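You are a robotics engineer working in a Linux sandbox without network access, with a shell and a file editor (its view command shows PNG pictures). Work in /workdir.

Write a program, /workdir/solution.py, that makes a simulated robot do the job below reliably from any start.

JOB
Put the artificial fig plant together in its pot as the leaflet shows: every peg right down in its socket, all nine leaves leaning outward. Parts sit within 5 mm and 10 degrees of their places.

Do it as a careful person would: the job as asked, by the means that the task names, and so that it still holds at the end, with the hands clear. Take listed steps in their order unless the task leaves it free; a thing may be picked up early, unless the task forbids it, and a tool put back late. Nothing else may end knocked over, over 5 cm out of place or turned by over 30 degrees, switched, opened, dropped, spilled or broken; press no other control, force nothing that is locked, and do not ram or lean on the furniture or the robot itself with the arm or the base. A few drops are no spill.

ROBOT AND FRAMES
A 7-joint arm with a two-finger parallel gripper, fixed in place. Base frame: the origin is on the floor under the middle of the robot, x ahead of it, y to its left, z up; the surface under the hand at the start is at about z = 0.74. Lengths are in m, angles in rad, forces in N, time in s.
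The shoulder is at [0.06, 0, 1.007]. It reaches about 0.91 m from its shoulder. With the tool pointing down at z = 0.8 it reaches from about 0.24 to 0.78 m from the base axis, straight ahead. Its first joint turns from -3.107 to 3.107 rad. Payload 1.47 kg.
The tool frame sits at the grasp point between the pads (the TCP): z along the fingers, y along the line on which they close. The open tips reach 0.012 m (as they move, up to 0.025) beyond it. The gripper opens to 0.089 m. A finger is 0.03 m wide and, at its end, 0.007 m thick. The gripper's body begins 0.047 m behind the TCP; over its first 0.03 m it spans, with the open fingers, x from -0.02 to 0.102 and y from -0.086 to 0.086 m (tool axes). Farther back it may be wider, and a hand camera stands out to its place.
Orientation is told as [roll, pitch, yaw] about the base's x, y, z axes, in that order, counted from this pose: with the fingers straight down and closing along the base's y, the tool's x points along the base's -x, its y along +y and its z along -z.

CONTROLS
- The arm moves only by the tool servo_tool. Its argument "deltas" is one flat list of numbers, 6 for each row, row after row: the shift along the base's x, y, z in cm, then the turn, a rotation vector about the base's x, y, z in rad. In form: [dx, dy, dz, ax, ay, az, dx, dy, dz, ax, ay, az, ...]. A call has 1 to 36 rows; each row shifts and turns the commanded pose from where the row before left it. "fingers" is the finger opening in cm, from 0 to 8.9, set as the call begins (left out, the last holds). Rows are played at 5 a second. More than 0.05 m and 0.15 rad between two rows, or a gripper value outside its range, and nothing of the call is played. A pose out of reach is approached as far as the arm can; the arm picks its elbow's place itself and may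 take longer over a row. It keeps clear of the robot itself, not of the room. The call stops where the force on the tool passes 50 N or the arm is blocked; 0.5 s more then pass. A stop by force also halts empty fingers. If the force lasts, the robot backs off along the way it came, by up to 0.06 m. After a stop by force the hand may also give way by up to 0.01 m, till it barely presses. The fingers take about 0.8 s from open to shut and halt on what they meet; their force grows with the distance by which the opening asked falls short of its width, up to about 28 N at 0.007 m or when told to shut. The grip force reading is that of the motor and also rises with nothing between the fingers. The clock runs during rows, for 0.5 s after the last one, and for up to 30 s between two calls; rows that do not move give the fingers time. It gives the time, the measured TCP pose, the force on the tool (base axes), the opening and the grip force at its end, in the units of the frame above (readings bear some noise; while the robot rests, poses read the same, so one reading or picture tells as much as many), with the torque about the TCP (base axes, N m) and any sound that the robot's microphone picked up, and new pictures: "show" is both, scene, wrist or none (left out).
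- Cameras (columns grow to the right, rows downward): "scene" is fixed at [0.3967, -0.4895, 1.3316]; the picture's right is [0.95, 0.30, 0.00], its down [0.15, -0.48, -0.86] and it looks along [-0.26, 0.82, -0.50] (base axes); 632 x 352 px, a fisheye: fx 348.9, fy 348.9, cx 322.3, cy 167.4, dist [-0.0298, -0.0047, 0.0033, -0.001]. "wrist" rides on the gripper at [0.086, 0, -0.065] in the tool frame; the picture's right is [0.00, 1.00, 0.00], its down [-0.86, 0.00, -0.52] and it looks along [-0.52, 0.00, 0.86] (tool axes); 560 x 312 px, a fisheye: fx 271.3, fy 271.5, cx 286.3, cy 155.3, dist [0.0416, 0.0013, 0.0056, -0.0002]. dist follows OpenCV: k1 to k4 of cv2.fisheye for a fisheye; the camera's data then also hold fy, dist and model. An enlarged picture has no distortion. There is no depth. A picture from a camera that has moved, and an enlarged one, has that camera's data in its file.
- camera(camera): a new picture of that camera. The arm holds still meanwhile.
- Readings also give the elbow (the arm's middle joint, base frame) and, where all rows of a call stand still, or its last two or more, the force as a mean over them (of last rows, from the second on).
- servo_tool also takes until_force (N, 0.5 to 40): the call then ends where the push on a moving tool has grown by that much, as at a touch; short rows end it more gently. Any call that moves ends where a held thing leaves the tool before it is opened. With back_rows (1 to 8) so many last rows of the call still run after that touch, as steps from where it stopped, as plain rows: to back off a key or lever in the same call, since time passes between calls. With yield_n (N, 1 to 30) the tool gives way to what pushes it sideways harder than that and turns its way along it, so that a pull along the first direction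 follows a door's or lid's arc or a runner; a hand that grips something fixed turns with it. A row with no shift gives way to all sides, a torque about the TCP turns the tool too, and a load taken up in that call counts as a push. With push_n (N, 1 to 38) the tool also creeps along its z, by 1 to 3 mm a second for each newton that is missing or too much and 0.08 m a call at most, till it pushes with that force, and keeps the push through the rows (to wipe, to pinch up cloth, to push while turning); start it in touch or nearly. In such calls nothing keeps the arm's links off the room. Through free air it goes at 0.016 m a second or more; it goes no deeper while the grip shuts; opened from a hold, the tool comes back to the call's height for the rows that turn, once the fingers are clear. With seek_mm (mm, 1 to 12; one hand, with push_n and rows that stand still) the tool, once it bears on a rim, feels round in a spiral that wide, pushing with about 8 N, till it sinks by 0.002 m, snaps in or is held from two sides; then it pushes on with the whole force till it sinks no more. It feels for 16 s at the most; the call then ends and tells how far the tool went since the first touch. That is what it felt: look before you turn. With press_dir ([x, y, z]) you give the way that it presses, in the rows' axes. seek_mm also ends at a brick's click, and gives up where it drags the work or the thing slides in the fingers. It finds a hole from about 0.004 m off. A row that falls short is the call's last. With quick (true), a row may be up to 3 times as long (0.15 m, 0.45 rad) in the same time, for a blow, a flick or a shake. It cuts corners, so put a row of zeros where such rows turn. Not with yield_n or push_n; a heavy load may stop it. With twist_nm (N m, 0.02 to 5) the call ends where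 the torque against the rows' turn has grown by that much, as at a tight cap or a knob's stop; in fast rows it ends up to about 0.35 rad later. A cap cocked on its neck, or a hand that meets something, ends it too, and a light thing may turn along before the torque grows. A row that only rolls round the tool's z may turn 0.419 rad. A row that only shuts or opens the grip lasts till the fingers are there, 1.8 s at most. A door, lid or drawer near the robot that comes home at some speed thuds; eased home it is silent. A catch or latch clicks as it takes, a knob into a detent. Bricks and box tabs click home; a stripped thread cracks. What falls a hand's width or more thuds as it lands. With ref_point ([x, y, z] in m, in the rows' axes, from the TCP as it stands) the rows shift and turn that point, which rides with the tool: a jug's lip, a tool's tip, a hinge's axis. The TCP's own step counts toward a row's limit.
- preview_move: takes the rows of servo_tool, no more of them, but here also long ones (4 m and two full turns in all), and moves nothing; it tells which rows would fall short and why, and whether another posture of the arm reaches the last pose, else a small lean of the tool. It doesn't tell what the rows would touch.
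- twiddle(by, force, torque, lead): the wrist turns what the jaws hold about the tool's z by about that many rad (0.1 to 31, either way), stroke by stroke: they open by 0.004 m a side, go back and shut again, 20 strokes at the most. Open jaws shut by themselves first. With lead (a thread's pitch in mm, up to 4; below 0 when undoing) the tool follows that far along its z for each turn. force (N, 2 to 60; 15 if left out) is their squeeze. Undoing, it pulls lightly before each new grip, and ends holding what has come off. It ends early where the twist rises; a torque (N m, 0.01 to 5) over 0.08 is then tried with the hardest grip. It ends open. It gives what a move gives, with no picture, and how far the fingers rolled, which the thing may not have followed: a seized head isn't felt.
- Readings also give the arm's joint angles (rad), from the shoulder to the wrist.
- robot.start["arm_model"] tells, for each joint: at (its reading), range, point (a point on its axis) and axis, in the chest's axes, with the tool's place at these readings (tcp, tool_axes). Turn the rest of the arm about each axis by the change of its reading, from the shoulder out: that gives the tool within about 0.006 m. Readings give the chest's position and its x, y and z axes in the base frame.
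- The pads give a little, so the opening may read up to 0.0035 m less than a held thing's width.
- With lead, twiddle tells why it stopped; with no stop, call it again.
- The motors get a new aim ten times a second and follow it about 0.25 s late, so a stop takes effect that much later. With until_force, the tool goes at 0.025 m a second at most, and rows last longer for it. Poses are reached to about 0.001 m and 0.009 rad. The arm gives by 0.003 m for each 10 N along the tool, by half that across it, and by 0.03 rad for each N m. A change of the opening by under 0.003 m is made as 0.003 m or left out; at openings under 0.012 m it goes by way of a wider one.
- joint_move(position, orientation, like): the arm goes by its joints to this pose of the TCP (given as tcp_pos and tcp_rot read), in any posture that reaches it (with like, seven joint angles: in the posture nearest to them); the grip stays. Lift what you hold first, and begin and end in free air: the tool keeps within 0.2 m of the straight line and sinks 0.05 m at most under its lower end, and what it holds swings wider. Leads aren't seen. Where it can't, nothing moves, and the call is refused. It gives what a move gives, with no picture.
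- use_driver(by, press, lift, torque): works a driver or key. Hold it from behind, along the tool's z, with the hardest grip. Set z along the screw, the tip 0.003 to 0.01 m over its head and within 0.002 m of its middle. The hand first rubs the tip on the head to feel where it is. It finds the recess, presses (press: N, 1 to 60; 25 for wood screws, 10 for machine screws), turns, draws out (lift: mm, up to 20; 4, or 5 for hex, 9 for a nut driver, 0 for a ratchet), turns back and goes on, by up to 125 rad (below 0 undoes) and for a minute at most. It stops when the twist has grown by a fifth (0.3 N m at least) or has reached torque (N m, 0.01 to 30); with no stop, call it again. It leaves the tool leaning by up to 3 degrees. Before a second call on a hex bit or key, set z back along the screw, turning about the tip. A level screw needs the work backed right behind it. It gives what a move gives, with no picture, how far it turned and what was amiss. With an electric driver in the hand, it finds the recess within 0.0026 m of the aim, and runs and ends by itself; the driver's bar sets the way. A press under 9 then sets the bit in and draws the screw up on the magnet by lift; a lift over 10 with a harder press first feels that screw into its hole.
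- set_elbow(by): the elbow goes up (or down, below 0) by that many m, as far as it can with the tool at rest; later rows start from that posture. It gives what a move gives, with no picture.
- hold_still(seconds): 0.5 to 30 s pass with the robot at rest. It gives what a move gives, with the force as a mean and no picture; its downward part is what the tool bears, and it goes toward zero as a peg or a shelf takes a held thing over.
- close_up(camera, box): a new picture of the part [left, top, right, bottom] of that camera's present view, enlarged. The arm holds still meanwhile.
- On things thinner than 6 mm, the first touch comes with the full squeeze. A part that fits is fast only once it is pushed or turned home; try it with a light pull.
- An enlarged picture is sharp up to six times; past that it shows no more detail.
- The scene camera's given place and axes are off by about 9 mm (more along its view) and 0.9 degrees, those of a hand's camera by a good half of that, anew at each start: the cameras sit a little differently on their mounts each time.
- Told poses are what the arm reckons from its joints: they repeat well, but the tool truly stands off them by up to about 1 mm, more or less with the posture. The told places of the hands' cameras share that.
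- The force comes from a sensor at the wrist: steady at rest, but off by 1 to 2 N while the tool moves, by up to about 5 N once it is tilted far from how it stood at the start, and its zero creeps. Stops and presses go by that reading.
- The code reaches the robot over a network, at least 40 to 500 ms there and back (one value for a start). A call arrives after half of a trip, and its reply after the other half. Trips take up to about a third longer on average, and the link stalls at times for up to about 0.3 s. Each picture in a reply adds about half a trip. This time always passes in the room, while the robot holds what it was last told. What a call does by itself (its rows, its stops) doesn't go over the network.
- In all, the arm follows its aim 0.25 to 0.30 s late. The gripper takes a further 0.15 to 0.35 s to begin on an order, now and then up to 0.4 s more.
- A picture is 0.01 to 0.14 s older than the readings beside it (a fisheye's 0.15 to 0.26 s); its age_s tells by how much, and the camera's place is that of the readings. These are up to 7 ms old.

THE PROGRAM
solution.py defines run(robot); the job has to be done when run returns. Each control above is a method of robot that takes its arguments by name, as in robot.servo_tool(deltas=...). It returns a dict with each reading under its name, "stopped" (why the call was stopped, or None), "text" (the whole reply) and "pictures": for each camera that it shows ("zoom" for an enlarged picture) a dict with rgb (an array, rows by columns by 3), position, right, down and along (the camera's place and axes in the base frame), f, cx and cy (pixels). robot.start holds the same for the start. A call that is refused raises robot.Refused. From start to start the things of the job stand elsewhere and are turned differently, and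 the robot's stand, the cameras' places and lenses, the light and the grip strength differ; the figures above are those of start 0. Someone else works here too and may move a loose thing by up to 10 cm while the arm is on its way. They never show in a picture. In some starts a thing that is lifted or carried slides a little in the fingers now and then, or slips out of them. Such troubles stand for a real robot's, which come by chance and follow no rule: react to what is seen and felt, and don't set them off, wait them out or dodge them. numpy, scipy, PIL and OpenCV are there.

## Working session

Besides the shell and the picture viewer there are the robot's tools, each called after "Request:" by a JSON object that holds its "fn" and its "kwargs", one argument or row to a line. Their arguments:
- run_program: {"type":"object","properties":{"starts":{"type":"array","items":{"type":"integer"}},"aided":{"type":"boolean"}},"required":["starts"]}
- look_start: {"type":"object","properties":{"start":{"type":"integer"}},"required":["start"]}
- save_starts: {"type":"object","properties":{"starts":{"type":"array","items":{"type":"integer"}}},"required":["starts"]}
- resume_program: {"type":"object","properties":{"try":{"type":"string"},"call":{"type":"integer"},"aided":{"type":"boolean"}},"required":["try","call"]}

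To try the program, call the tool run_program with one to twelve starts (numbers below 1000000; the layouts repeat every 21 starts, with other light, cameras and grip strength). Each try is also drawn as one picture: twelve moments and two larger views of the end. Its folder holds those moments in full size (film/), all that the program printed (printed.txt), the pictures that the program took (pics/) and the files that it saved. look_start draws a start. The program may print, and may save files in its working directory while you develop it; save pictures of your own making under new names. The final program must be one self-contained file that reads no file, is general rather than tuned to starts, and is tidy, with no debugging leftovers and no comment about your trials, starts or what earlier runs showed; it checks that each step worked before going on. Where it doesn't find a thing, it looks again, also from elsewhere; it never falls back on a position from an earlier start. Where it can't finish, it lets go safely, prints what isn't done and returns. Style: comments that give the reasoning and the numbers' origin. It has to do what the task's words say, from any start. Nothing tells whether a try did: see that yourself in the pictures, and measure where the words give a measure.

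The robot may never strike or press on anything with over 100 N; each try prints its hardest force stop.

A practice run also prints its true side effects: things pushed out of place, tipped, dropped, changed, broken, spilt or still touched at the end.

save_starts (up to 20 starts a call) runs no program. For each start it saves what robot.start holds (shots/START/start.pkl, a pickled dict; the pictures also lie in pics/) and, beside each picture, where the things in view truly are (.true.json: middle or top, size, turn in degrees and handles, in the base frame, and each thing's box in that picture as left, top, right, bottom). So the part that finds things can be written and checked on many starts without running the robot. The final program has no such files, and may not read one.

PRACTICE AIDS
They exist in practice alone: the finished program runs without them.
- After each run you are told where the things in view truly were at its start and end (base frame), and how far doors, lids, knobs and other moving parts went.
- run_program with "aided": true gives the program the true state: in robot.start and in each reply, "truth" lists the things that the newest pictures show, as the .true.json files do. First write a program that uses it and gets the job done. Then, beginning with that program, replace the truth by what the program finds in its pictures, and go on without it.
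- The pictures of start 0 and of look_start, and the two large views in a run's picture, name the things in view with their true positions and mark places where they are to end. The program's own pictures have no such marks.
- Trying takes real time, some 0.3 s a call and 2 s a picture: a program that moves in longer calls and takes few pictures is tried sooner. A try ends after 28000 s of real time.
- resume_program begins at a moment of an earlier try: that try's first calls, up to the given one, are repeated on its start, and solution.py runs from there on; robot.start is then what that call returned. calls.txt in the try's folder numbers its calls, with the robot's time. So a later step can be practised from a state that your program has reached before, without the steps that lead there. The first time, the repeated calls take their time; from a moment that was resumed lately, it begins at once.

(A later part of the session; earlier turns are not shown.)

```bash
cd /workdir && cat src/h_job.py
```

```text
# ---------------------------------------------------------------- the job

class Job:
    """Looks over the table, then moves one part at a time. Whatever goes wrong raises a Setback, after which
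    `advance` goes on from what is then known."""
    PATIENCE = 16  # setbacks in a row, with no part added, before it gives up
    SEARCHES = 3   # the same for searches of the whole table that find nothing

    def __init__(self, robot):
        self.hand = Hand(robot)
        self.scene = self.plant = self.planner = None
        self.table = 0.74  # as the task gives it, until the pot has been measured
        self.held = self.gripped = self.grasp = None  # a part, how it was gripped and how it was last seen to sit
        self.bound_for_plant = False
        self.way_back = None  # the pose to return to when the hand is down among things
        self.clues = []       # where things that are missing were last seen
        self.vain = 0         # searches in a row that did not find what is needed next
        self.doubt = False    # whether the plant has to be looked over before the hand comes near it

    # ------------------------------------------------------------ moving and looking

    @property
    def things(self):
        return self.scene.things if self.scene else []

    def router(self, opening=0.0):
        load = self.held and apply(inv(self.grasp.G), self.held.shape.cloud(7 * MM))
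        floor = self.plant.cloud[:, 2].max() if self.doubt else 0.0
        return Router(self.hand.joints, Room(self.things, self.table), max(opening, self.hand.opening), load, floor,
                      self.scene and self.scene.edge)

    def move(self, T, posture=None, **how):
        """Moves the tool and makes sure that the load is still there. Tells whether the hand got to the end."""
        arrived = self.hand.go(T, **how) if posture is None else self.hand.repose(T, posture)
        if self.held:
            self.held.T = self.hand.T @ inv(self.grasp.G)
            if self.hand.opening < self.grasp.width - 4 * MM:  # the pads give by 3.5 mm at most
                part, self.held = self.held, None
                self.clues.append(part.middle)
                self.mistrust_plant()
                raise Setback('the %s slipped out of the fingers' % part.name)
        return arrived

    def mistrust_plant(self):
        """After a mishap near it. The pot is so light that it slides away at a touch that cannot be felt."""
        if self.plant and norm(self.hand.T[:2, 3] - self.plant.pot.T[:2, 3]) < 0.3:
            self.doubt = True

    def creep(self, T, step=8 * MM):
        """A short move close to things."""
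        if not self.move(T, step=step, swing=0.05, rest=3, until_force=10):
            if not self.held:
                self.hand.joints.barred.append(T)
            self.mistrust_plant()
            raise Setback('the hand met something')

    def withdraw(self):
        if self.way_back is not None:
            T, self.way_back = self.way_back, None
            self.move(T, step=10 * MM, swing=0.05, rest=1)

    def reaches(self, T, opening=None):
        """Travels to a pose through free air, if there is a way."""
        self.withdraw()
        hand = self.hand
        stages = self.router(opening or 0.0).route(hand.T, hand.q, T)
        if stages is None:
            return False
        stopped = False
        with contextlib.suppress(hand.robot.Refused):
            stopped = not all(self.move(*stage) for stage in stages)
            if not stopped and hand.can_go(T):
                stopped = not self.move(T, rest=3, opening=opening)
                if not stopped:
                    return True
        hand.joints.barred.append(T)
        if stopped:
            self.mistrust_plant()
            raise Setback('the arm stopped short')
        return False

    def travel(self, *poses, opening=None):
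        """Travels to the first of these poses that can be reached."""
        if not any(self.reaches(T, opening) for T in poses):
            self.hand.joints.barred += poses[:1]
            raise Setback('no free way for the hand')

    def ring(self, target, count, stances, above=0.0):
        """Goes round a target and yields at up to `count` stops. stances: distances and slants, best first."""
        self.withdraw()
        router, stops = self.router(), []
        for heading in bearing(target) + (np.arange(count) + 0.5) * 2 * np.pi / count:
            for distance, slant in stances:
                T = viewpoint(target, distance, heading, slant * DEG, above)
                q = router.posture(T, 30 * MM)
                if q is not None:
                    stops.append((q[6], T))
                    break
        for _, T in sorted(stops, key=lambda stop: stop[0], reverse=bool(self.hand.q[6] > 0)):
            if self.reaches(T):
                yield T

    def look_round(self, target, count, stances):
        """Fisheye pictures from a ring. The fingers hide least when shut; up there, nothing can be between them."""
        views = []
        for _ in self.ring(target, count, stances):
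            if self.hand.opening > 2 * MM:
                self.hand.grip(0)
            views.append(self.hand.look())
        return views

    # ------------------------------------------------------------ finding things

    def sweep(self):
        """Fisheye pictures of the whole table, from two arcs round the robot that end where the table does. The
        picture's long side lies along the radius, and the fingers are shut to hide little."""
        hand, views = self.hand, []
        start = angle = bearing(hand.T[:3, 3])
        white = table_colour([hand.lens])

        def stop(radius, height, side):
            eye = np.array([0.06 + radius * np.cos(angle), radius * np.sin(angle), self.table + height])
            return viewpoint(eye, 0, angle + side * np.pi / 2, 12 * DEG)

        inner, outer = (0.38, 0.35, 1), (0.57, 0.39, -1)
        hand.grip(0)
        posture = hand.joints.solve(stop(*inner))
        if posture is not None:  # the arm may start with its elbow to one side
            with contextlib.suppress(hand.robot.Refused):
                hand.repose(stop(*inner), posture)
        # The top fills 0.25 to 0.5 of a picture from over it, and under 0.1 once the outer arc has left it.
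        for arc, way, ended in ((inner, -1, lambda blue: blue < 0.2),
                                (outer, 1, lambda blue: blue < 0.12 and angle > start),
                                (inner, -1, lambda blue: angle < start + 0.45)):
            blue = 1.0
            while True:
                with contextlib.suppress(Setback):  # the pictures overlap widely, so a stop may be left out
                    if self.reaches(stop(*arc)):
                        views.append(hand.look())
                        blue = (classes(views[-1], white)['table'] * ~views[-1].handed()).mean()
                if ended(blue) or way * (angle - start) > 2.1:
                    break
                angle += way * 17 * DEG
        return views

    def survey(self):
        hand = self.hand
        hand.locate_camera()
        views = self.sweep()
        if len(views) < 6:
            raise Setback('the hand cannot get over the table')
        hand.read_mount([hand.lens] + views)
        scene = self.scene = Scene(views, self.table)
        # The pot and the holders are large and are seen from all round, so they tell how the camera is turned.
        scene.find(views, FIXTURES[:3])
        hand.calibrate([hand.lens, views[0]], [(t, best_views(t, views, 6)) for t in scene.things], 6 * MM, views)
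        for thing in scene.things:
            settle(thing, best_views(thing, views, 4), scene.things, 2 * MM, starts=4)
        scene.find(views, self.missing())
        if self.missing():
            self.search(lambda: not self.missing())

    def missing(self):
        known = collections.Counter((t.kind, t.size) for t in self.things + [self.held] if t)
        return list((collections.Counter(FIXTURES + STEPS) - known).elements())

    def lose(self, thing):
        self.things.remove(thing)
        self.clues.append(thing.middle)

    def search(self, enough):
        """Looks for what is missing: where it was last seen, and then all over the table until it has enough."""
        low, high = self.scene.edge.min(0), self.scene.edge.max(0)
        places = [p for p in itertools.product(*(np.arange(a + 0.1, b, 0.2) for a, b in zip(low, high)))
                  if inside(self.scene.edge, p) > 0.05 and norm(p) < 0.8]
        clues, self.clues = self.clues, []
        places.sort(key=lambda p: norm(p - (clues[0] if clues else self.hand.T[:3, 3])[:2]))
        for k, place in enumerate(clues + places):
            if not self.missing() or k >= len(clues) and enough():
                return
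            target = np.r_[place[:2], self.table + 0.02]
            views = self.look_round(target, 6, ((0.33, 28), (0.42, 28), (0.5, 15), (0.42, 42)))
            if views:
                for thing in [t for t in self.things if t.kind != 'leaflet' and not self.in_plant(t)]:
                    if norm(thing.middle - target) < 0.2 and all(
                            self.scene.gone(thing, view) for view in best_views(thing, views, 2) or views):
                        self.things.remove(thing)
                self.scene.find(views, self.missing(), target)

    def in_plant(self, thing):
        return self.plant is not None and thing in [self.plant.pot] + self.plant.parts

    def gauge(self):
        """Measures the pot from close by. That gives the table's height, the turn of the three-sided socket and,
        with the fingers, the last word on how the camera sits."""
        hand = self.hand
        pot = next(t for t in self.things if t.kind == 'pot')
        boss = apply(pot.T, UP * POT_BOSS * MM)
        hand.grip(30 * MM)
        views = [hand.look(boss, 0.06) for _ in self.ring(boss, 4, ((0.19, 25), (0.25, 20), (0.32, 15)), 0.1)]
        if len(views) < 2 or fit(pot, views, self.things, [3, 3, 2, 0.2, 0.2, 0.1], 8 * MM) < 0.5:
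            self.lose(pot)
            raise Setback('the pot is not where it was')
        hand.grip(20 * MM)
        hand.calibrate(views + [hand.look(apply(hand.T, UP * 0.01), 0.03)], [(pot, views)], 2.5 * MM, views)
        pot.T = pot.T @ turn(z=key_turn(pot, views))
        self.table = self.scene.table = pot.T[2, 3]
        self.plant, self.planner = Plant(pot), Planner(hand.joints, self.table, self.scene.edge)

    # ------------------------------------------------------------ looking the plant over

    def find_pot(self):
        """Finds the pot near where it stood, by looking in under the leaves."""
        pot = self.plant.pot
        views = self.look_round(pot.middle, 8, ((0.45, 42), (0.56, 42), (0.5, 28), (0.55, 15)))
        found = self.scene.without([pot] + self.plant.parts).find(views, [('pot', None)], pot.middle)
        if not found:
            raise Setback('the pot is not to be seen')
        pot.T = shift(*(found[0].T - pot.T)[:2, 3]) @ pot.T
        self.plant.carry(pot)

    def review(self):
        """Looks at the plant from all round, and keeps in it only the parts that are down in their sockets."""
        plant, pot, X = self.plant, self.plant.pot, self.plant.cloud
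        middle = np.r_[pot.T[:2, 3], max(X[:, 2].max() - 0.1, pot.middle[2])]
        stances = (0.3, 35), (0.36, 35), (0.4, 22), (0.45, 12)
        views = [self.hand.look(X, 0.015) for _ in self.ring(middle, 4, stances)]
        tries = [([d, d, 1, 0.1, 0.1, 0.1], 2 * d * MM) for d in (2, 7)]
        if len(views) < 2 or refit(pot, views, self.things, tries) < 0.5:
            self.find_pot()
            raise Setback('the pot had moved')
        plant.measure(views, self.things)
        self.doubt, astray = False, []
        for part in plant.parts[::-1]:
            if plant.on(part) or part.kind == 'gravel' and plant.parts[1:]:
                continue  # what stands on it shows that it is in place
            agrees = fit_in_place(part, views, self.things)
            if agrees > 0.45 and seated(part, 3 * MM):  # from this far, heights are good to 1 mm
                plant.carry(part)
                continue
            plant.parts.remove(part)
            astray.append(part.name)
            if agrees < 0.6:
                self.lose(part)
        if astray:
            raise Setback('not in place: ' + ', '.join(astray))

    # ------------------------------------------------------------ taking a part

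    def order(self):
        return Order(self.planner, self.plant, self.things)

    def close_look(self, part, *more):
        """An enlarged picture of a part's handle and what is near it, and of other points if given."""
        X = part.cloud(7 * MM)
        return self.hand.look(np.concatenate([X[norm(X - centre(part)) < 0.05], *more]), 4 * MM)

    def inspect(self, part, poses, opening):
        """Measures a loose part from the first of these poses that can be reached, or else from any side, and
        makes sure that its neighbours are still there too."""
        poses = poses + [viewpoint(part.middle, 0.25, bearing(part.middle) + heading * DEG, slant * DEG)
                         for slant in (25, 50) for heading in (90, -90, 45, -45, 135, -135, 0)]
        router = self.router(opening)
        self.travel(*(T for T in poses if router.posture(T, 12 * MM) is not None), opening=opening)
        wide, view = self.hand.look(), self.hand.look(part.cloud(7 * MM), 12 * MM)
        moved = [t for t in self.things if t is not part and t.kind != 'leaflet' and not self.in_plant(t)
                 and norm(t.middle - centre(part)) < 0.25 and self.scene.gone(t, wide)]
        if all(settle(part, [view], self.things, reach) < 0.65 for reach in (6 * MM, 12 * MM, 4 * MM)):
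            moved.append(part)
        for thing in moved:
            self.lose(thing)
        if moved:
            raise Setback('not where it was: ' + ', '.join(t.name for t in moved))
        return view

    def miss(self, part, why, approach=None):
        """Leaves a part to be looked for anew. Should it still lie there, the hand will come in another way."""
        self.lose(part)
        self.hand.joints.barred.append(self.hand.T if approach is None else approach)
        raise Setback(why % part.name)

    def push(self, part):
        """Pushes a part that cannot be taken as it lies, and then looks for it anew."""
        part.parked += 1
        self.inspect(part, [], 0.0)
        # Behind the plant, the wrist has to lean to one side so that the forearm passes it.
        plans = (self.planner.push(part, [t for t in self.things if t is not part], side) for side in (0, 0.5, -0.5))
        plan = next(filter(None, plans), None)
        if plan is None:
            self.miss(part, 'no way to move the %s')
        start, end = plan
        self.travel(shift(z=STANDOFF) @ start, opening=0.0)
        self.way_back = self.hand.T
        self.creep(start)
        self.move(end, step=4 * MM, rest=1, until_force=10)
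        self.way_back = shift(z=STANDOFF) @ self.hand.T
        self.mistrust_plant()
        self.miss(part, 'the %s had to be pushed free', start)

    def take(self, part, for_plant):
        hand = self.hand

        def planned():
            plan = self.order().into_plant(part) if for_plant else self.order().aside(part)
            if plan is None:
                raise Setback('no way to take the %s as it lies' % part.name)
            return plan.grasp

        # One picture tells distance poorly, so the first is taken from beside the way in.
        grasp = planned()
        views = [self.inspect(part, [part.T @ grasp.G @ shift(0, side * aside, -back) for aside, back in (
            (0.08, 0.08), (0.06, 0.13), (0.04, 0.06)) for side in (1, -1)], grasp.opening)]
        grasp = planned()
        self.travel(part.T @ grasp.G @ shift(z=-STANDOFF), opening=grasp.opening)
        self.way_back = hand.T
        for back, reach in ((15 * MM, 4 * MM), (0, 2 * MM), (0, 1.5 * MM), (0, 1.5 * MM)):
            view = self.close_look(part)
            if settle(part, views + [view], self.things, reach) < 0.5 or part.traces[-1].belied():
                self.miss(part, 'the %s has moved')
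            if apart(hand.T @ shift(z=0.02), part.T @ grasp.G @ shift(z=0.02))[0] < 0.6 * MM:
                break
            self.creep(part.T @ grasp.G @ shift(z=-back))
        self.pinch(part, grasp)
        self.bound_for_plant = for_plant

    def pinch(self, part, grasp):
        hand = self.hand
        G, way = inv(part.T) @ hand.T, way_out(part)
        if not -3.5 * MM < hand.grip(0) - grasp.width < 2.5 * MM:
            hand.grip(grasp.opening)
            self.miss(part, 'the fingers did not close on the %s')
        self.things.remove(part)
        self.held, self.way_back, self.bound_for_plant = part, None, False
        self.grasp = self.gripped = Grasp(part, centred(part, G))
        self.move(shift(*way * STANDOFF) @ hand.T, step=8 * MM, rest=2)
        self.regard(self.close_look(part))

    def regard(self, view):
        """Measures how the held part sits; it may slide and pivot between the pads. One picture hardly tells
        its distance, so that is kept as it was gripped unless the part has plainly moved."""
        part, G = self.held, self.gripped.G
        view = copy.copy(view)
        view.opening -= 1.6 * MM  # next to the pads their shadow hides the part's edges
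        part.T = view.tool @ inv(G)
        pivot = jaws(part, G)
        sight = pivot[:3, 3] - apply(inv(part.T), view.T[:3, 3])
        pivot = pivot @ turn(y=np.arctan2(sight @ pivot[:3, 0], sight[2]))  # z along the line of sight
        tries = ([0.7, 0.3, 0.1, 1.5, 1, 1.5], 2 * MM), ([4, 0.3, 2, 4, 10, 4], 8 * MM)
        if refit(part, [view], self.things, tries, pivot) < 0.6:
            self.bound_for_plant = False
            raise Setback('the %s is not seen as it was gripped' % part.name)
        self.grasp = Grasp(part, inv(part.T) @ view.tool)
        distance, angle = apart(inv(G) @ pivot, inv(self.grasp.G) @ pivot)
        if distance > 1.5 * MM or angle > 4 * DEG:
            self.gripped = self.grasp

    # ------------------------------------------------------------ putting it in

    def sight(self, part, reach):
        """Measures a base with the part over it or in it. A trunk stands loosely and tips with its load."""
        base = part.base
        X = base.cloud(7 * MM)
        view = self.close_look(part, X[X[:, 2] > X[:, 2].max() - 0.05])
        if part is self.held:
            part.T = view.tool @ inv(self.grasp.G)
        tip, spin = (0.2, 0.1) if base.kind == 'pot' else (1.5, 2)
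        tries = [([d, d, d / 2, tip * wide, tip * wide, spin * wide], 2 * d * MM)
                 for d, wide in ((reach / MM / 2, 1), (3, 1.5), (8, 2))]
        start = base.T
        if refit(base, [view], self.things + [part], tries, np.eye(4)) < 0.55:
            base.T, self.doubt = start, True
            raise Setback('the plant is not where it was')
        self.plant.carry(base)
        return view

    def offset(self, reach):
        """Where the tip of the held part's peg is, from where it belongs and in the socket's axes."""
        part, tip = self.held, UP * -peg_length(self.held)
        self.regard(self.sight(part, reach))
        return apply(inv(part.place) @ part.T, tip) - tip

    def over_seat(self, height, nudge=(0, 0, 0)):
        """The tool's pose with the held part at a height over its seat. nudge: x and y (mm) and a tilt (degrees)."""
        tip = shift(z=-peg_length(self.held))
        return (self.held.place @ shift(nudge[0] * MM, nudge[1] * MM, height)
                @ tip @ turn(y=nudge[2] * DEG) @ inv(tip) @ self.grasp.G)

    def lower(self, nudge):
        """Lines the peg up with its socket and pushes it in. Tells whether it went right down."""
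        part, peg = self.held, peg_length(self.held)
        for _ in range(3):  # each move errs by about 0.4 mm; a leaf's slot takes 1.1 along and 0.7 across
            self.creep(self.over_seat(peg + 2.5 * MM, nudge), 4 * MM)
            if (abs(self.offset(1.5 * MM)[:2] / MM - nudge[:2]) < (0.6, 0.35)).all():
                break
        # The trunks give way under the push, so it aims well past the seat and ends by force.
        for push in (5, 8, 12):
            self.move(self.over_seat(-6 * MM, nudge), step=1.2 * MM, rest=1, until_force=push)
            height, nudge = self.offset(3 * MM)[2], (0, 0, 0)
            if not MM < height < peg - 5 * MM:  # else it is in the socket, but rubbing
                break
        if abs(height - peg) < 5 * MM:
            # It stands on the socket's rim. That tells what the picture cannot: how far it is from the camera.
            sight = unit(apply(part.T, -UP * peg) - (self.hand.T @ self.hand.mount)[:3, 3])
            part.T = shift(*sight * np.clip((peg - height) / (sight @ part.place[:3, 2]), -8 * MM, 8 * MM)) @ part.T
            self.grasp = self.gripped = Grasp(part, inv(part.T) @ self.hand.T)
        return height < 2 * MM  # that is as well as one picture tells it

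    def insert(self):
        plant, part, peg = self.plant, self.held, peg_length(self.held)
        part.base, seats = plant.base(part), plant.seats(part)
        costs = [self.planner.seat_cost(self.planner.socket_room(part.at(place), self.things), place, self.grasp)
                 for place in plant.places(part)]
        self.bound_for_plant = (plant.lacking[0] == (part.kind, part.size) and min(costs) < np.inf
                                and self.grasp.gap(self.grasp.trunk) > -1.5 * MM)
        if not self.bound_for_plant:
            raise Setback('the %s cannot go in as it is held' % part.name)
        part.seat = seats[np.argmin(costs)]
        # The first look is from over the whole plant, in case it has been moved.
        clear = max(plant.cloud[:, 2].max() + 10 * MM - part.place[2, 3], 35 * MM)
        self.travel(*(self.over_seat(peg + height) for height in (clear, 35 * MM, 15 * MM)))
        self.way_back = self.hand.T
        self.offset(5 * MM)
        self.creep(self.over_seat(peg + 10 * MM))
        self.offset(3 * MM)
        tilt = 4 * (part.kind == 'leaf')  # then one edge of the peg finds the slot first
        if not any(map(self.lower, ((0, 0, 0), (0, 0, 0), (0, 0, tilt), (1.2, 0, -tilt), (-1.2, 0, 0)))):
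            self.bound_for_plant = False
            raise Setback('the %s does not go in' % part.name)
        self.let_go(self.grasp.release)
        plant.attach(part, part.seat)
        self.doubt = True
        if fit_in_place(part, [self.sight(part, 6 * MM)], self.things) > 0.55 and seated(part, 1.5 * MM):
            plant.carry(part)
            self.doubt = not plant.lacking  # the finished plant is looked over once more

    def let_go(self, opening):
        """Opens the fingers and draws them back along their own length, as far as the arm reaches."""
        hand = self.hand
        self.things.append(self.held)
        self.held = self.way_back = None
        hand.grip(opening)
        ends = [hand.T @ shift(z=-share * STANDOFF) for share in (1, 0.75, 0.5)]
        self.move(next((T for T in ends if hand.joints.track(T, hand.q) is not None), ends[-1]), step=6 * MM, rest=3)

    def park(self):
        part, order = self.held, self.order()
        self.withdraw()
        end = self.planner.parking(part, self.grasp, self.things, lambda T: order.later(part, T))
        if end is None:
            raise Setback('no room to put down the ' + part.name)
        self.travel(shift(z=STANDOFF) @ end @ self.grasp.G)
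        self.way_back = self.hand.T
        with contextlib.suppress(Setback):
            self.regard(self.close_look(part))
        self.move(shift(z=6 * MM) @ end @ self.grasp.G, step=10 * MM, until_force=4)
        self.move(shift(z=-MM) @ end @ self.grasp.G, step=1.2 * MM, rest=1, until_force=3)
        part.parked += 1
        self.let_go(self.grasp.opening)
        part.T = settled(part, part.T)
        if settle(part, [self.hand.look(part.cloud(7 * MM), 15 * MM)], self.things, 8 * MM) < 0.65:
            self.lose(part)
            raise Setback('the %s did not stay as it was put down' % part.name)

    # ------------------------------------------------------------ all of it

    @property
    def lacking(self):
        return self.plant.lacking if self.plant else STEPS

    def at_hand(self):
        """Whether the thing that is needed next has been found."""
        due = self.lacking[0] if self.plant else FIXTURES[0]
        return any((t.kind, t.size) == due and not self.in_plant(t) for t in self.things)

    def advance(self):
        """Does the next thing that is needed."""
        if self.scene is None:
            self.survey()
        elif self.held and self.bound_for_plant and not self.doubt:
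            self.insert()
        elif self.held:
            self.park()
        elif self.doubt:
            self.review()
        elif self.clues or not self.at_hand():
            self.search(self.at_hand)
            self.vain = 0 if self.at_hand() else self.vain + 1
            if self.vain:
                raise Setback('not found: ' + ', '.join(Thing(*m).name for m in self.missing()))
        elif self.plant is None:
            self.gauge()
        else:
            part, how = self.order().next(*self.lacking[0])
            if how == 'push':
                self.push(part)
            else:
                self.take(part, how == 'in')

    def build(self):
        setbacks, fewest = 0, len(STEPS)
        while (self.lacking or self.doubt) and setbacks < self.PATIENCE and self.vain < self.SEARCHES:
            try:
                self.advance()
            except Exception as setback:  # also a refused call, or a fit that had nothing to work on
                print('Setback: %s.' % setback)
                setbacks += 1
                if setbacks % 5 == 0:  # what was out of reach may not be from here
                    self.hand.joints.barred.clear()
            if len(self.lacking) < fewest:
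                print('The %s is in.' % self.plant.parts[-1].name)
                setbacks, fewest = 0, len(self.lacking)
                self.hand.joints.barred.clear()

    def leave(self):
        """Puts down what is still in the hand, and lifts the hand clear of everything."""
            if self.held:
                self.park()
            self.withdraw()
            if self.held:
                drop = self.held.cloud(7 * MM)[:, 2].min() - self.table + 5 * MM
                self.move(shift(z=-drop) @ self.hand.T, step=4 * MM, rest=1, until_force=3)
                self.let_go(self.grasp.opening)
        up = self.router().rise(self.hand.T, self.hand.q, self.table + 0.4)  # the plant is 0.31 m high
        if up:
            self.hand.go(up[0], rest=2)


def run(robot):
    job = Job(robot)
    job.build()
    job.leave()
    if job.lacking:
        print('Not done. Still to be put in:', ', '.join(Thing(*step).name for step in job.lacking))
    else:
        print('All parts were put in, but the last check could not be made.' if job.doubt else 'The plant is complete.')
```

```bash
cd /workdir && cat src/f_plan.py
```

```text
# ---------------------------------------------------------------- choosing grasps

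STANDOFF = 45 * MM  # the last stretch, over which the open hand moves along its own axis
PUSH = 65 * MM      # the length of a push; it swings a leaf by about 30 degrees


def handle(part):
    """The round stretch of a part that the pads pinch: its ends along z and its diameter, in mm."""
    if part.kind == 'trunk':
        return 0, TRUNK_HEIGHT[part.size], 2 * TRUNK_RADIUS[part.size] - 0.2
    return dict(leaf=(0, COLLAR_HEIGHT, 2 * COLLAR_RADIUS), gravel=(6, 15.64, 34.1), bud=(20, 32, 14.7))[part.kind]


def centre(part):
    """The middle of a part's handle."""
    return apply(part.T, UP * np.mean(handle(part)[:2]) * MM)


def jaws(part, G):
    """A frame (part's axes) on the handle where the pads meet it: z along the handle, y across the pads."""
    low, high, _ = handle(part)
    across = unit(G[:3, 1] * (1, 1, 0))
    height = np.clip(apply(G, UP * 0.018)[2], (low + 3) * MM, (high - 3) * MM)
    return pose(np.c_[np.cross(across, UP), across, UP], UP * height)


def centred(part, G):
    """What becomes of a grasp as the pads shut: they bring the handle midway between them and along them."""
    pivot = jaws(part, G)
    axis = np.cross(G[:3, 1], pivot[:3, 1])
    G = pose(p=pivot[:3, 3]) @ pose(rot(axis)) @ pose(p=-pivot[:3, 3]) @ G
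    return G @ shift(y=apply(inv(G), pivot[:3, 3])[1])


def tight(gap, wanted, least):
    """The cost of a clearance: none from `wanted` up, and endless under `least` (mm)."""
    gap = np.asarray(gap) / MM
    return np.where(gap < least, np.inf, 2 * np.clip((wanted - gap) / (wanted - least), 0, 1) ** 2)


@functools.lru_cache(maxsize=None)
def surroundings(kind, size):
    """Points on a part apart from its handle, dense near it; for a leaf also those on the trunk that takes it."""
    shape, middle = Thing(kind, size).shape, centre(Thing(kind, size, np.eye(4)))
    fine, coarse = shape.cloud(0.6 * MM, (0,)), shape.cloud(2.5 * MM, (0,))
    own = np.r_[fine[norm(fine - middle) < 0.035], coarse[norm(coarse - middle) > 0.033]]
    if kind != 'leaf':
        return own, own[:0]
    trunk = Thing('trunk', size, inv(cups(size)[0])).cloud(0.6 * MM)
    return own, trunk[(trunk[:, 2] > -0.005) & (norm(trunk) < 0.035)]


class Grasp:
    """A way to hold a part: G is the tool's pose in the part's axes. The hand comes with `opening` and leaves a
    socket with `release`, which is less, as there is little room in the plant."""

    def __init__(self, part, G, cost=0.0, wanted=2.5):
        self.G, self.cost, self.wanted = G, cost, wanted
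        self.own, self.trunk = surroundings(part.kind, part.size)
        self.width = handle(part)[2] * MM
        self.opening = self.width + dict(leaf=8, bud=9, trunk=11, gravel=15)[part.kind] * MM
        self.release = self.width + dict(leaf=5, bud=6, trunk=8, gravel=10)[part.kind] * MM

    def gap(self, X):
        return hand_gap(apply(inv(self.G), X), self.width, 4 * MM)

    def own_cost(self):
        """The cost of how near the hand comes to the rest of the part."""
        X, gap = apply(inv(self.G), self.own), self.gap(self.own)
        for back in np.linspace(0, STANDOFF, 5):
            if gap > -MM:
                gap = hand_gap(X + UP * back, self.opening, gap)
        return tight(gap, self.wanted, -0.5)


def pinches(part, middle, spins, pitch, aside, bite, spare):
    """Tool poses whose pads close across a part's handle at the height `middle`: from any side (spin), with the
    tool at an angle to its axis (pitch) and the handle off the pads' middle (aside). The tips go just so deep
    that `bite` mm of the handle would still lie on the pads if they were `spare` mm short."""
    low, high, width = handle(part)
    along = np.arange(low, high, 0.1) - middle
    x, z = aside + along * np.sin(pitch * DEG), -along * np.cos(pitch * DEG)
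    outside = np.maximum(np.abs(x) - 11.9, 0)  # the pad is 29.4 wide, its corners rounded by 2.8, 1.35 from the tip
    needed = np.sort((z + 4.15 - np.sqrt(np.maximum(2.8 ** 2 - outside ** 2, 0)))[outside < 2.8])
    if len(needed) <= bite / 0.1:
        return []
    depth = (needed[int(bite / 0.1)] + spare) * MM - tip_reach(width * MM)
    tool = turn(y=-pitch * DEG) @ pose(DOWN) @ shift(-aside * MM, 0, depth)
    return [shift(z=middle * MM) @ turn(z=spin * DEG) @ tool for spin in spins]


@functools.lru_cache(maxsize=None)
def grasps(kind, size, final):
    """All grasps to be tried on a part; with the `final` ones it can go into the plant."""
    part = Thing(kind, size)
    if kind == 'leaf' and final:
        # In the plant the fingers pass between the blade and the top of the trunk, with 0.5 mm to spare on each
        # side at a small leaf. They keep to the middle of that gap. Past 35 degrees the trunk hides the peg.
        found = []
        for spin, pitch in itertools.product(range(-20, 21, 10), range(10, 36, 5)):
            row = [Grasp(part, G) for aside in np.arange(-5, 5, 0.5) + 0.25 * pitch - 7
                   for G in pinches(part, 9, [spin], pitch, aside, 5, 2)]
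            cost = (spin / 40) ** 2 + max(pitch - 25, 0) / 10
            found.append(max(((min(g.gap(g.own), g.gap(g.trunk)), cost, g.G) for g in row), key=lambda f: f[0]))
        best = min(max(f[0] for f in found), 2.5 * MM)
        return [Grasp(part, G, 1.5 * max(best - gap, 0) / (best + 0.5 * MM) + cost, 0)
                for gap, cost, G in found if gap > -0.3 * MM]
    middles, pitches, asides, bite, spare = dict(
        leaf=([7], range(-180, 180, 12), (-11, -6, 0, 6, 11), 5, 2.2),
        trunk=(handle(part)[1] - np.array([7, 18, 30]), range(-60, 61, 10) if final else range(-140, 141, 20),
               [0], 8, 3.5),
        bud=([26], range(-70, 71, 10), (-9, -5, 0, 5, 9), 7, 2.5), gravel=([11.5], (-10, 0, 10), [0], 4.2, 2))[kind]
    return [Grasp(part, G, (aside / 12) ** 2 + (middles[0] - middle) / 60)
            for middle, pitch, aside in itertools.product(middles, pitches, asides)
            for G in pinches(part, middle, range(0, 360, 12 if kind == 'leaf' else 20), pitch, aside, bite, spare)]


def way_out(part):
    """The direction in which a part is lifted: along its peg if it stands, as that may be in a socket."""
    return part.T[:3, 2] if lean(part.T) < 12 * DEG else UP


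def rests(part):
    """Attitudes in which a part may be put down with its lowest point at z = 0, each with a cost; the first is the
    one that it comes to rest in. A leaf falls on its belly from any tilt up to 120 degrees, where it stands on
    the tip of its blade. That is how one on its back is turned over; where that can't be done, it is first
    moved as it lies."""
    if part.kind == 'leaf':
        lying = LYING[part.size]
        tilts = [(turn(x=roll * DEG) @ turn(y=tilt * DEG), (roll / 30) ** 2 + ((tilt - lying) / 35) ** 2)
                 for tilt in [lying, lying - 15] + list(range(120, lying + 8, -15)) for roll in (0, -20, 20, -40, 40)]
        tilts.append((turn(y=ON_BACK[part.size] * DEG), 9))
    elif part.kind == 'trunk':  # on its peg, or on its peg and two cups at the tilt that its mesh gives
        tilts = [(np.eye(4), 0)] + [(turn(y=(70, 66, 90)[part.size] * DEG)
                                     @ turn(z=(120 * j - CUP_BEARING[part.size] - 60) * DEG), 0.5) for j in range(3)]
    else:
        tilts = [(np.eye(4), 0)]
    return [(shift(z=-apply(T, part.shape.corners)[:, 2].min()) @ T, cost) for T, cost in tilts]


def settled(part, T):
    """Where a part that is let go at T, touching the table, is likely to come to rest."""
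    if part.kind != 'leaf' or T[2, 0] > 0:  # not a leaf, or one on its back
        return T
    lowest = part.shape.corners[apply(T, part.shape.corners)[:, 2].argmin()]
    rest = turn(z=bearing(T[:3, 1]) - np.pi / 2) @ rests(part)[0][0]
    return shift(*apply(T, lowest) - apply(rest, lowest) * (1, 1, 0)) @ rest


def lies_over(upper, lower):
    """Whether one thing is in the way of another being lifted."""
    if norm(upper.middle - lower.middle) > upper.shape.radius + lower.shape.radius + STANDOFF:
        return False
    A, B = upper.cloud(2.5 * MM), lower.cloud(2.5 * MM)
    distance, k = cKDTree(A[:, :2]).query(B[:, :2])
    above = (A[k, 2] - B[:, 2])[distance < 2 * MM]
    return len(above) > 3 and above.mean() > 0 and above.min() < STANDOFF


def pushed(part, lane, wide, grip):
    """Where a part ends as a flat front, twice `wide` across, goes along a lane's x and meets what is higher than
    the lane. The force leans from the outline's normal by `grip` at most. The table's friction is taken to act at
    0.8 of the part's radius from its middle (the ellipsoidal model of slow pushing)."""
    T, stride = inv(lane) @ part.T, 5 * MM
    points = part.shape.cloud(2.5 * MM)
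    points = points[apply(T, points)[:, 2] > MM]
    for front in np.arange(stride, PUSH + MM, stride):
        X, middle = apply(T, points) * (1, 1, 0), apply(T, part.shape.middle) * (1, 1, 0)
        met = X[(np.abs(X[:, 1]) < wide) & (np.abs(X[:, 0] - front + stride) < stride)]
        if len(met):
            touch = met.mean(0)
            normal = unit((X - touch)[norm(X - touch) < 12 * MM].sum(0) + (MM, 0, 0))
            force = rot(UP * np.clip(-bearing(normal), -grip, grip)) @ normal
            spin = np.cross(touch - middle, force) / (0.8 * part.shape.radius) ** 2
            giving = max((force + np.cross(spin, touch - middle)) @ normal, 0.5)
            size = (front - met[:, 0].min()) * max(normal[0], 0) / giving
            T = shift(*middle + size * force) @ turn(*size * spin) @ shift(*-middle) @ T
    return part.at(lane @ T)


Plan = collections.namedtuple('Plan', 'cost part grasp end')


class Planner:
    """Picks a grasp together with the place where the part is let go, at the least cost."""

    def __init__(self, joints, table, edge):
        self.joints, self.table, self.edge = joints, table, edge

    def hangs_over(self, part):
        """Whether a part's handle is beyond the table's edge, where the fingers may go lower than the top."""
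        return inside(self.edge, centre(part)) < 0

    def room(self, part, things):
        room = Room(things, self.table, centre(part))
        if self.hangs_over(part):
            places = centre(part)[:2] + 3 * MM * np.mgrid[-30:30, -30:30].reshape(2, -1).T
            room.near = np.vstack([room.near] + [(*p, self.table) for p in places if inside(self.edge, p) > -5 * MM])
        return room

    def socket_room(self, part, things):
        """The room round a part in its seat. A leaf's grasps allow for its trunk already."""
        return self.room(part, [t for t in things if part.kind != 'leaf' or (t.kind, t.size) != ('trunk', part.size)])

    def slant_cost(self, T, width, over_edge=False):
        """The cost of tool poses for their lean and their height over the table."""
        slant, height = np.arccos(np.clip(-T[..., 2, 2], -1, 1)), hand_bottom(T, width) - self.table
        if over_edge:  # it need only come back over the top at the standoff
            height = np.where(height + STANDOFF * np.cos(slant) > 3 * MM, np.maximum(height, MM), height)
        return np.where(slant > 68 * DEG, np.inf, (slant / (45 * DEG)) ** 2 + tight(height, 3, 1))

    def station_cost(self, room, T, width, opening, way, wanted, least, standoff=STANDOFF):
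        """The cost of the hand at T, where it passes open along its own axis and shut to `width` along `way`."""
        gap = wanted * MM
        for back in np.array([0, 0.1, 0.2, 0.35, 0.55, 0.75, 1]) * STANDOFF:
            gap = room.gap(T @ shift(z=-back), opening, gap)
            gap = room.gap(shift(*way * back) @ T, width, gap)
            if gap < least * MM:
                return np.inf
        postures = []
        for E in (T, T @ shift(z=-standoff), shift(*way * standoff) @ T):
            q = self.joints.solve(E)
            postures.append(q)
            if q is None or np.abs(q - postures[0]).max() > 1 or not room.admits(self.joints.links(q)):
                return np.inf
        spare = min(np.minimum(p - self.joints.low, self.joints.high - p).min() for p in postures)
        bend = min(p[5] for p in postures)  # round a straight wrist the joints spin for a small move
        strain = np.clip([1 - spare / 0.25, 1 - bend / 0.5], 0, 1).sum()
        return float(tight(gap, wanted, least) + 2 * strain)

    def seat_cost(self, room, seat, grasp):
        """The top of the plant may be at the end of the arm's reach; then half the standoff has to do."""
        station = room, seat @ grasp.G, grasp.width, grasp.release, seat[:3, 2], 3, -2
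        cost = self.station_cost(*station)
        return cost if cost < np.inf else 1 + self.station_cost(*station, STANDOFF / 2)

    def take_cost(self, room, part, grasp):
        T, way = part.T @ grasp.G, way_out(part)
        cost = grasp.own_cost
        if cost < np.inf:
            cost = cost + self.station_cost(room, T, grasp.width, grasp.opening, way, 4, 0.5)
        if cost < np.inf:  # there must be a way up from there, with the part
            T = shift(*way * STANDOFF) @ T
            router = Router(self.joints, room, grasp.width, apply(inv(grasp.G), part.shape.cloud(7 * MM)))
            if router.rise(T, self.joints.solve(T), self.table + 0.3) is None:
                return np.inf
        return cost

    def ranked(self, part, choices, ends):
        """Pairs of a grasp and an end (pose, cost), with the costs that are quick to tell, cheapest first."""
        G, width = np.array([g.G for g in choices]), choices[0].width
        first = np.array([g.cost for g in choices]) + self.slant_cost(part.T @ G, width, self.hangs_over(part))
        usable = np.flatnonzero(first < np.inf)
        costs = np.array([first[usable] + self.slant_cost(E @ G[usable], width) + extra for E, extra in ends])
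        for j, i in zip(*np.unravel_index(np.argsort(costs, axis=None)[:np.isfinite(costs).sum()], costs.shape)):
            yield costs[j, i], choices[usable[i]], j

    def direct(self, part, things, seats, good=0.0):
        """The best Plan that takes a part to one of its seats in one go, or the first that is `good` enough."""
        best, taking = Plan(8.0, part, None, None), {}
        here = self.room(part, things)
        there = functools.lru_cache()(lambda j: self.socket_room(part.at(seats[j]), things))
        for cost, grasp, j in self.ranked(part, grasps(part.kind, part.size, True), [(S, 0) for S in seats]):
            if cost > best.cost - 0.1 or best.cost < good:
                break
            if cost + taking.get(grasp, grasp.own_cost) < best.cost - 0.1:
                cost += self.seat_cost(there(j), seats[j], grasp)
                if cost + grasp.own_cost < best.cost and grasp not in taking:
                    taking[grasp] = self.take_cost(here, part, grasp)
                best = min(best, Plan(cost + taking.get(grasp, np.inf), part, grasp, seats[j]), key=lambda p: p.cost)
        return best if best.grasp else None

    def lift(self, part, things):
        """The best Plan that takes a part so that it can be put down again; its end is only an attitude."""
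        best, taking = Plan(16.0, part, None, None), {}
        here, ends = self.room(part, things), [(shift(z=self.table) @ T, cost) for T, cost in rests(part)]
        for cost, grasp, j in self.ranked(part, grasps(part.kind, part.size, False), ends):
            if cost > best.cost - 0.1:
                break
            if grasp not in taking:
                taking[grasp] = self.take_cost(here, part, grasp)
                best = min(best, Plan(cost + taking[grasp], part, grasp, ends[j][0]), key=lambda p: p.cost)
        return best if best.grasp else None

    def lanes(self, part, room, sideways):
        """Ways to push a part with the shut fingers, 2.5 mm over the table or a holder: the tool's first and last
        pose, and where the part ends with no friction at the tips and with much. The tips measure 32 by 14 mm,
        and more further up. Upright, the tool reaches 0.78 m; it leans to get further, by 0.25 m for each rad,
        and it leans `sideways` (rad)."""
        X, outward = part.cloud(2.5 * MM), unit(part.middle * (1, 1, 0))
        for heading, aside, floor in itertools.product(range(0, 360, 15), np.linspace(-0.8, 0.8, 11), (0, PLATE, RAIL)):
            lane = (shift(*part.middle[:2], self.table + (floor + 2.5) * MM) @ turn(z=heading * DEG)
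                    @ shift(y=aside * part.shape.radius))
            Y = apply(inv(lane), X)
            for spin, ahead, wide in ((0, 16 * MM, 7 * MM), (90, 10 * MM, 16 * MM)):
                across = Y[np.abs(Y[:, 1]) < wide + 3 * MM]
                if (across[:, 2] > 3 * MM).sum() < 8:
                    continue
                front = lane @ shift(across[:, 0].min() - 4 * MM)
                farthest = norm(apply(front, np.outer((-0.03, PUSH), (1, 0, 0)))[:, :2]).max()
                slant = np.cross(outward, UP) * np.clip((farthest - 0.76) / 0.25, 0, 0.8) + outward * sideways
                tool = turn(*slant) @ turn(z=(heading + spin) * DEG) @ pose(DOWN) @ shift(z=-tip_reach(0))
                tool = shift(z=-hand_bottom(tool, 0.0)) @ tool
                starts = (shift(*apply(front, (-ahead - more * norm(slant), 0, 0))) @ tool for more in (0, 0.03))
                start = next((T for T in starts if hand_gap(apply(inv(T), X), 0.0, 2 * MM) > 1.5 * MM), None)
                if start is not None and room.gap(start, 0.0, MM) > -3 * MM:
                    outcomes = [pushed(part, front, wide, grip * DEG) for grip in (0, 30)]
                    if all(norm(moved.middle - part.middle) > PUSH / 3 for moved in outcomes):  # no mere graze
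                        for T in (start, start @ turn(z=np.pi)):
                            yield T, shift(*lane[:3, 0] * PUSH) @ T, outcomes

    def push(self, part, things, sideways):
        """The tool's first and last pose for a push after which a part can likely be taken, or None."""
        room, others = Room(things, self.table), cKDTree(np.concatenate([t.cloud(2.5 * MM) for t in things]))

        @functools.lru_cache()
        def crowding(moved):
            """The cost of the part running into other things (not what it lies on), or ending near them or far out."""
            if inside(self.edge, moved.middle) < min(inside(self.edge, part.middle), part.shape.radius):
                return np.inf
            gaps = others.query(moved.cloud(2.5 * MM) + UP * 5 * MM, distance_upper_bound=2 * MM)[0]
            return (0.05 * np.isfinite(gaps).sum() - 150 * min(room.distance(centre(moved) + UP * 0.012), 0.05)
                    + 60 * max(norm(centre(moved)[:2]) - 0.75, 0))

        options = [(max(map(crowding, lane[2])), *lane) for lane in self.lanes(part, room, sideways)]
        best, seen = (np.inf, None), []
        for cost, start, end, outcomes in sorted(options, key=lambda option: option[0]):
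            if len(seen) < 10 and not any(alike(outcomes[0], other, 6 * MM) for other in seen):
                for A, B in ((start, end), (end, start)):
                    if cost < np.inf:
                        near = Room(things, self.table, apply(A, UP * tip_reach(0)))
                        cost += self.station_cost(near, A, 0.0, 0.0, unit((B - A)[:3, 3]), 3, 1)
                if cost < np.inf:
                    seen.append(outcomes[0])
                    cost += sum(plan.cost / 2 if plan else 10 for plan in (self.lift(o, things) for o in outcomes))
                    best = min(best, (cost, (start, end)), key=lambda option: option[0])
        return best[1]

    def spots(self, part, attitude, things):
        """Shifts and turns over the table after which a part in this attitude lies free of all things; best first."""
        cell, low = 5 * MM, self.edge.min(0) - 0.2
        free = np.zeros(np.ceil((self.edge.max(0) + 0.2 - low) / cell).astype(int)[::-1], np.uint8)
        cv2.fillConvexPoly(free, ((self.edge - low) / cell).round().astype(np.int32), 1)
        inland = ndimage.distance_transform_edt(free) * cell
        for thing in things:
            taken = np.clip((thing.cloud(cell)[:, :2] - low) / cell, 0, np.array(free.shape[::-1]) - 1).astype(np.int32)
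            free[taken[:, 1], taken[:, 0]] = 0
            if thing.kind == 'leaflet':
                cv2.fillConvexPoly(free, cv2.convexHull(taken), 0)
        space = ndimage.distance_transform_edt(free) * cell
        roomy = space[::4, ::4] > 0.025
        places = np.argwhere(roomy)[:, ::-1] * 4 * cell + low
        outline = thinned(apply(attitude, part.shape.cloud(cell)) * (1, 1, 0), 2 * cell)
        axis = next(t for t in things if t.kind == 'pot').T[:2, 3]
        # A part that falls bounces by about 0.1 m, so it is best not carried near the edge, or over the plant.
        beyond = wrap(bearing(places.T) - bearing(axis)) * wrap(bearing(part.middle) - bearing(axis)) < 0
        risk = 0.15 * np.maximum(0.15 - inland[::4, ::4][roomy], 0) + 0.012 * beyond
        options = []
        for yaw in np.arange(0, 360, 30) * DEG:
            X = (places[:, None] + apply(turn(z=yaw), np.r_[[attitude[:3, 3]], outline])[:, :2] - low) / cell
            room = ndimage.map_coordinates(space, X.T[::-1], order=0)
            merit = np.minimum(room.min(0), 0.035) + 0.4 * np.minimum(room[0], 0.06) - risk \
                - 0.05 * np.abs(norm(places) - 0.52) - 0.01 * norm(places - part.middle[:2])
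            for ahead in (0, 0.15):  # the hand will come from over the part and lean along it; the plant is wide
                merit -= 0.3 * np.maximum(0.32 - norm(places + ahead * np.array([np.cos(yaw), np.sin(yaw)]) - axis), 0)
            options += [(m, p, yaw) for m, p, least in zip(merit, places, room.min(0)) if least > 0.012]
        return [shift(*p) @ turn(z=yaw) for _, p, yaw in sorted(options, key=lambda o: -o[0])]

    def parking(self, part, grasp, things, cost_then):
        """Where to put down a held part. cost_then tells the cost of taking it up again from a pose."""
        ends = [(shift(z=self.table) @ T, cost) for T, cost in rests(part)]
        attitude = min(ends, key=lambda end: end[1] + self.slant_cost(end[0] @ grasp.G, grasp.width))[0]
        options = []
        for k, spot in enumerate(self.spots(part, settled(part, attitude), things)[::5]):
            if options and k >= 240:
                break
            end = spot @ attitude
            room = self.room(part.at(end), things)
            cost = self.station_cost(room, end @ grasp.G, grasp.width, grasp.opening, UP, 8, 3)
            if cost < 1:
                cost += 10 * max(0.12 - inside(self.edge, part.at(end).middle), 0)
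                options.append((cost + cost_then(settled(part, end)), end))
                if options[-1][0] < 1.5 + 0.05 * len(options) or len(options) == 40:
                    break
        return min(options, key=lambda option: option[0])[1] if options else None
```

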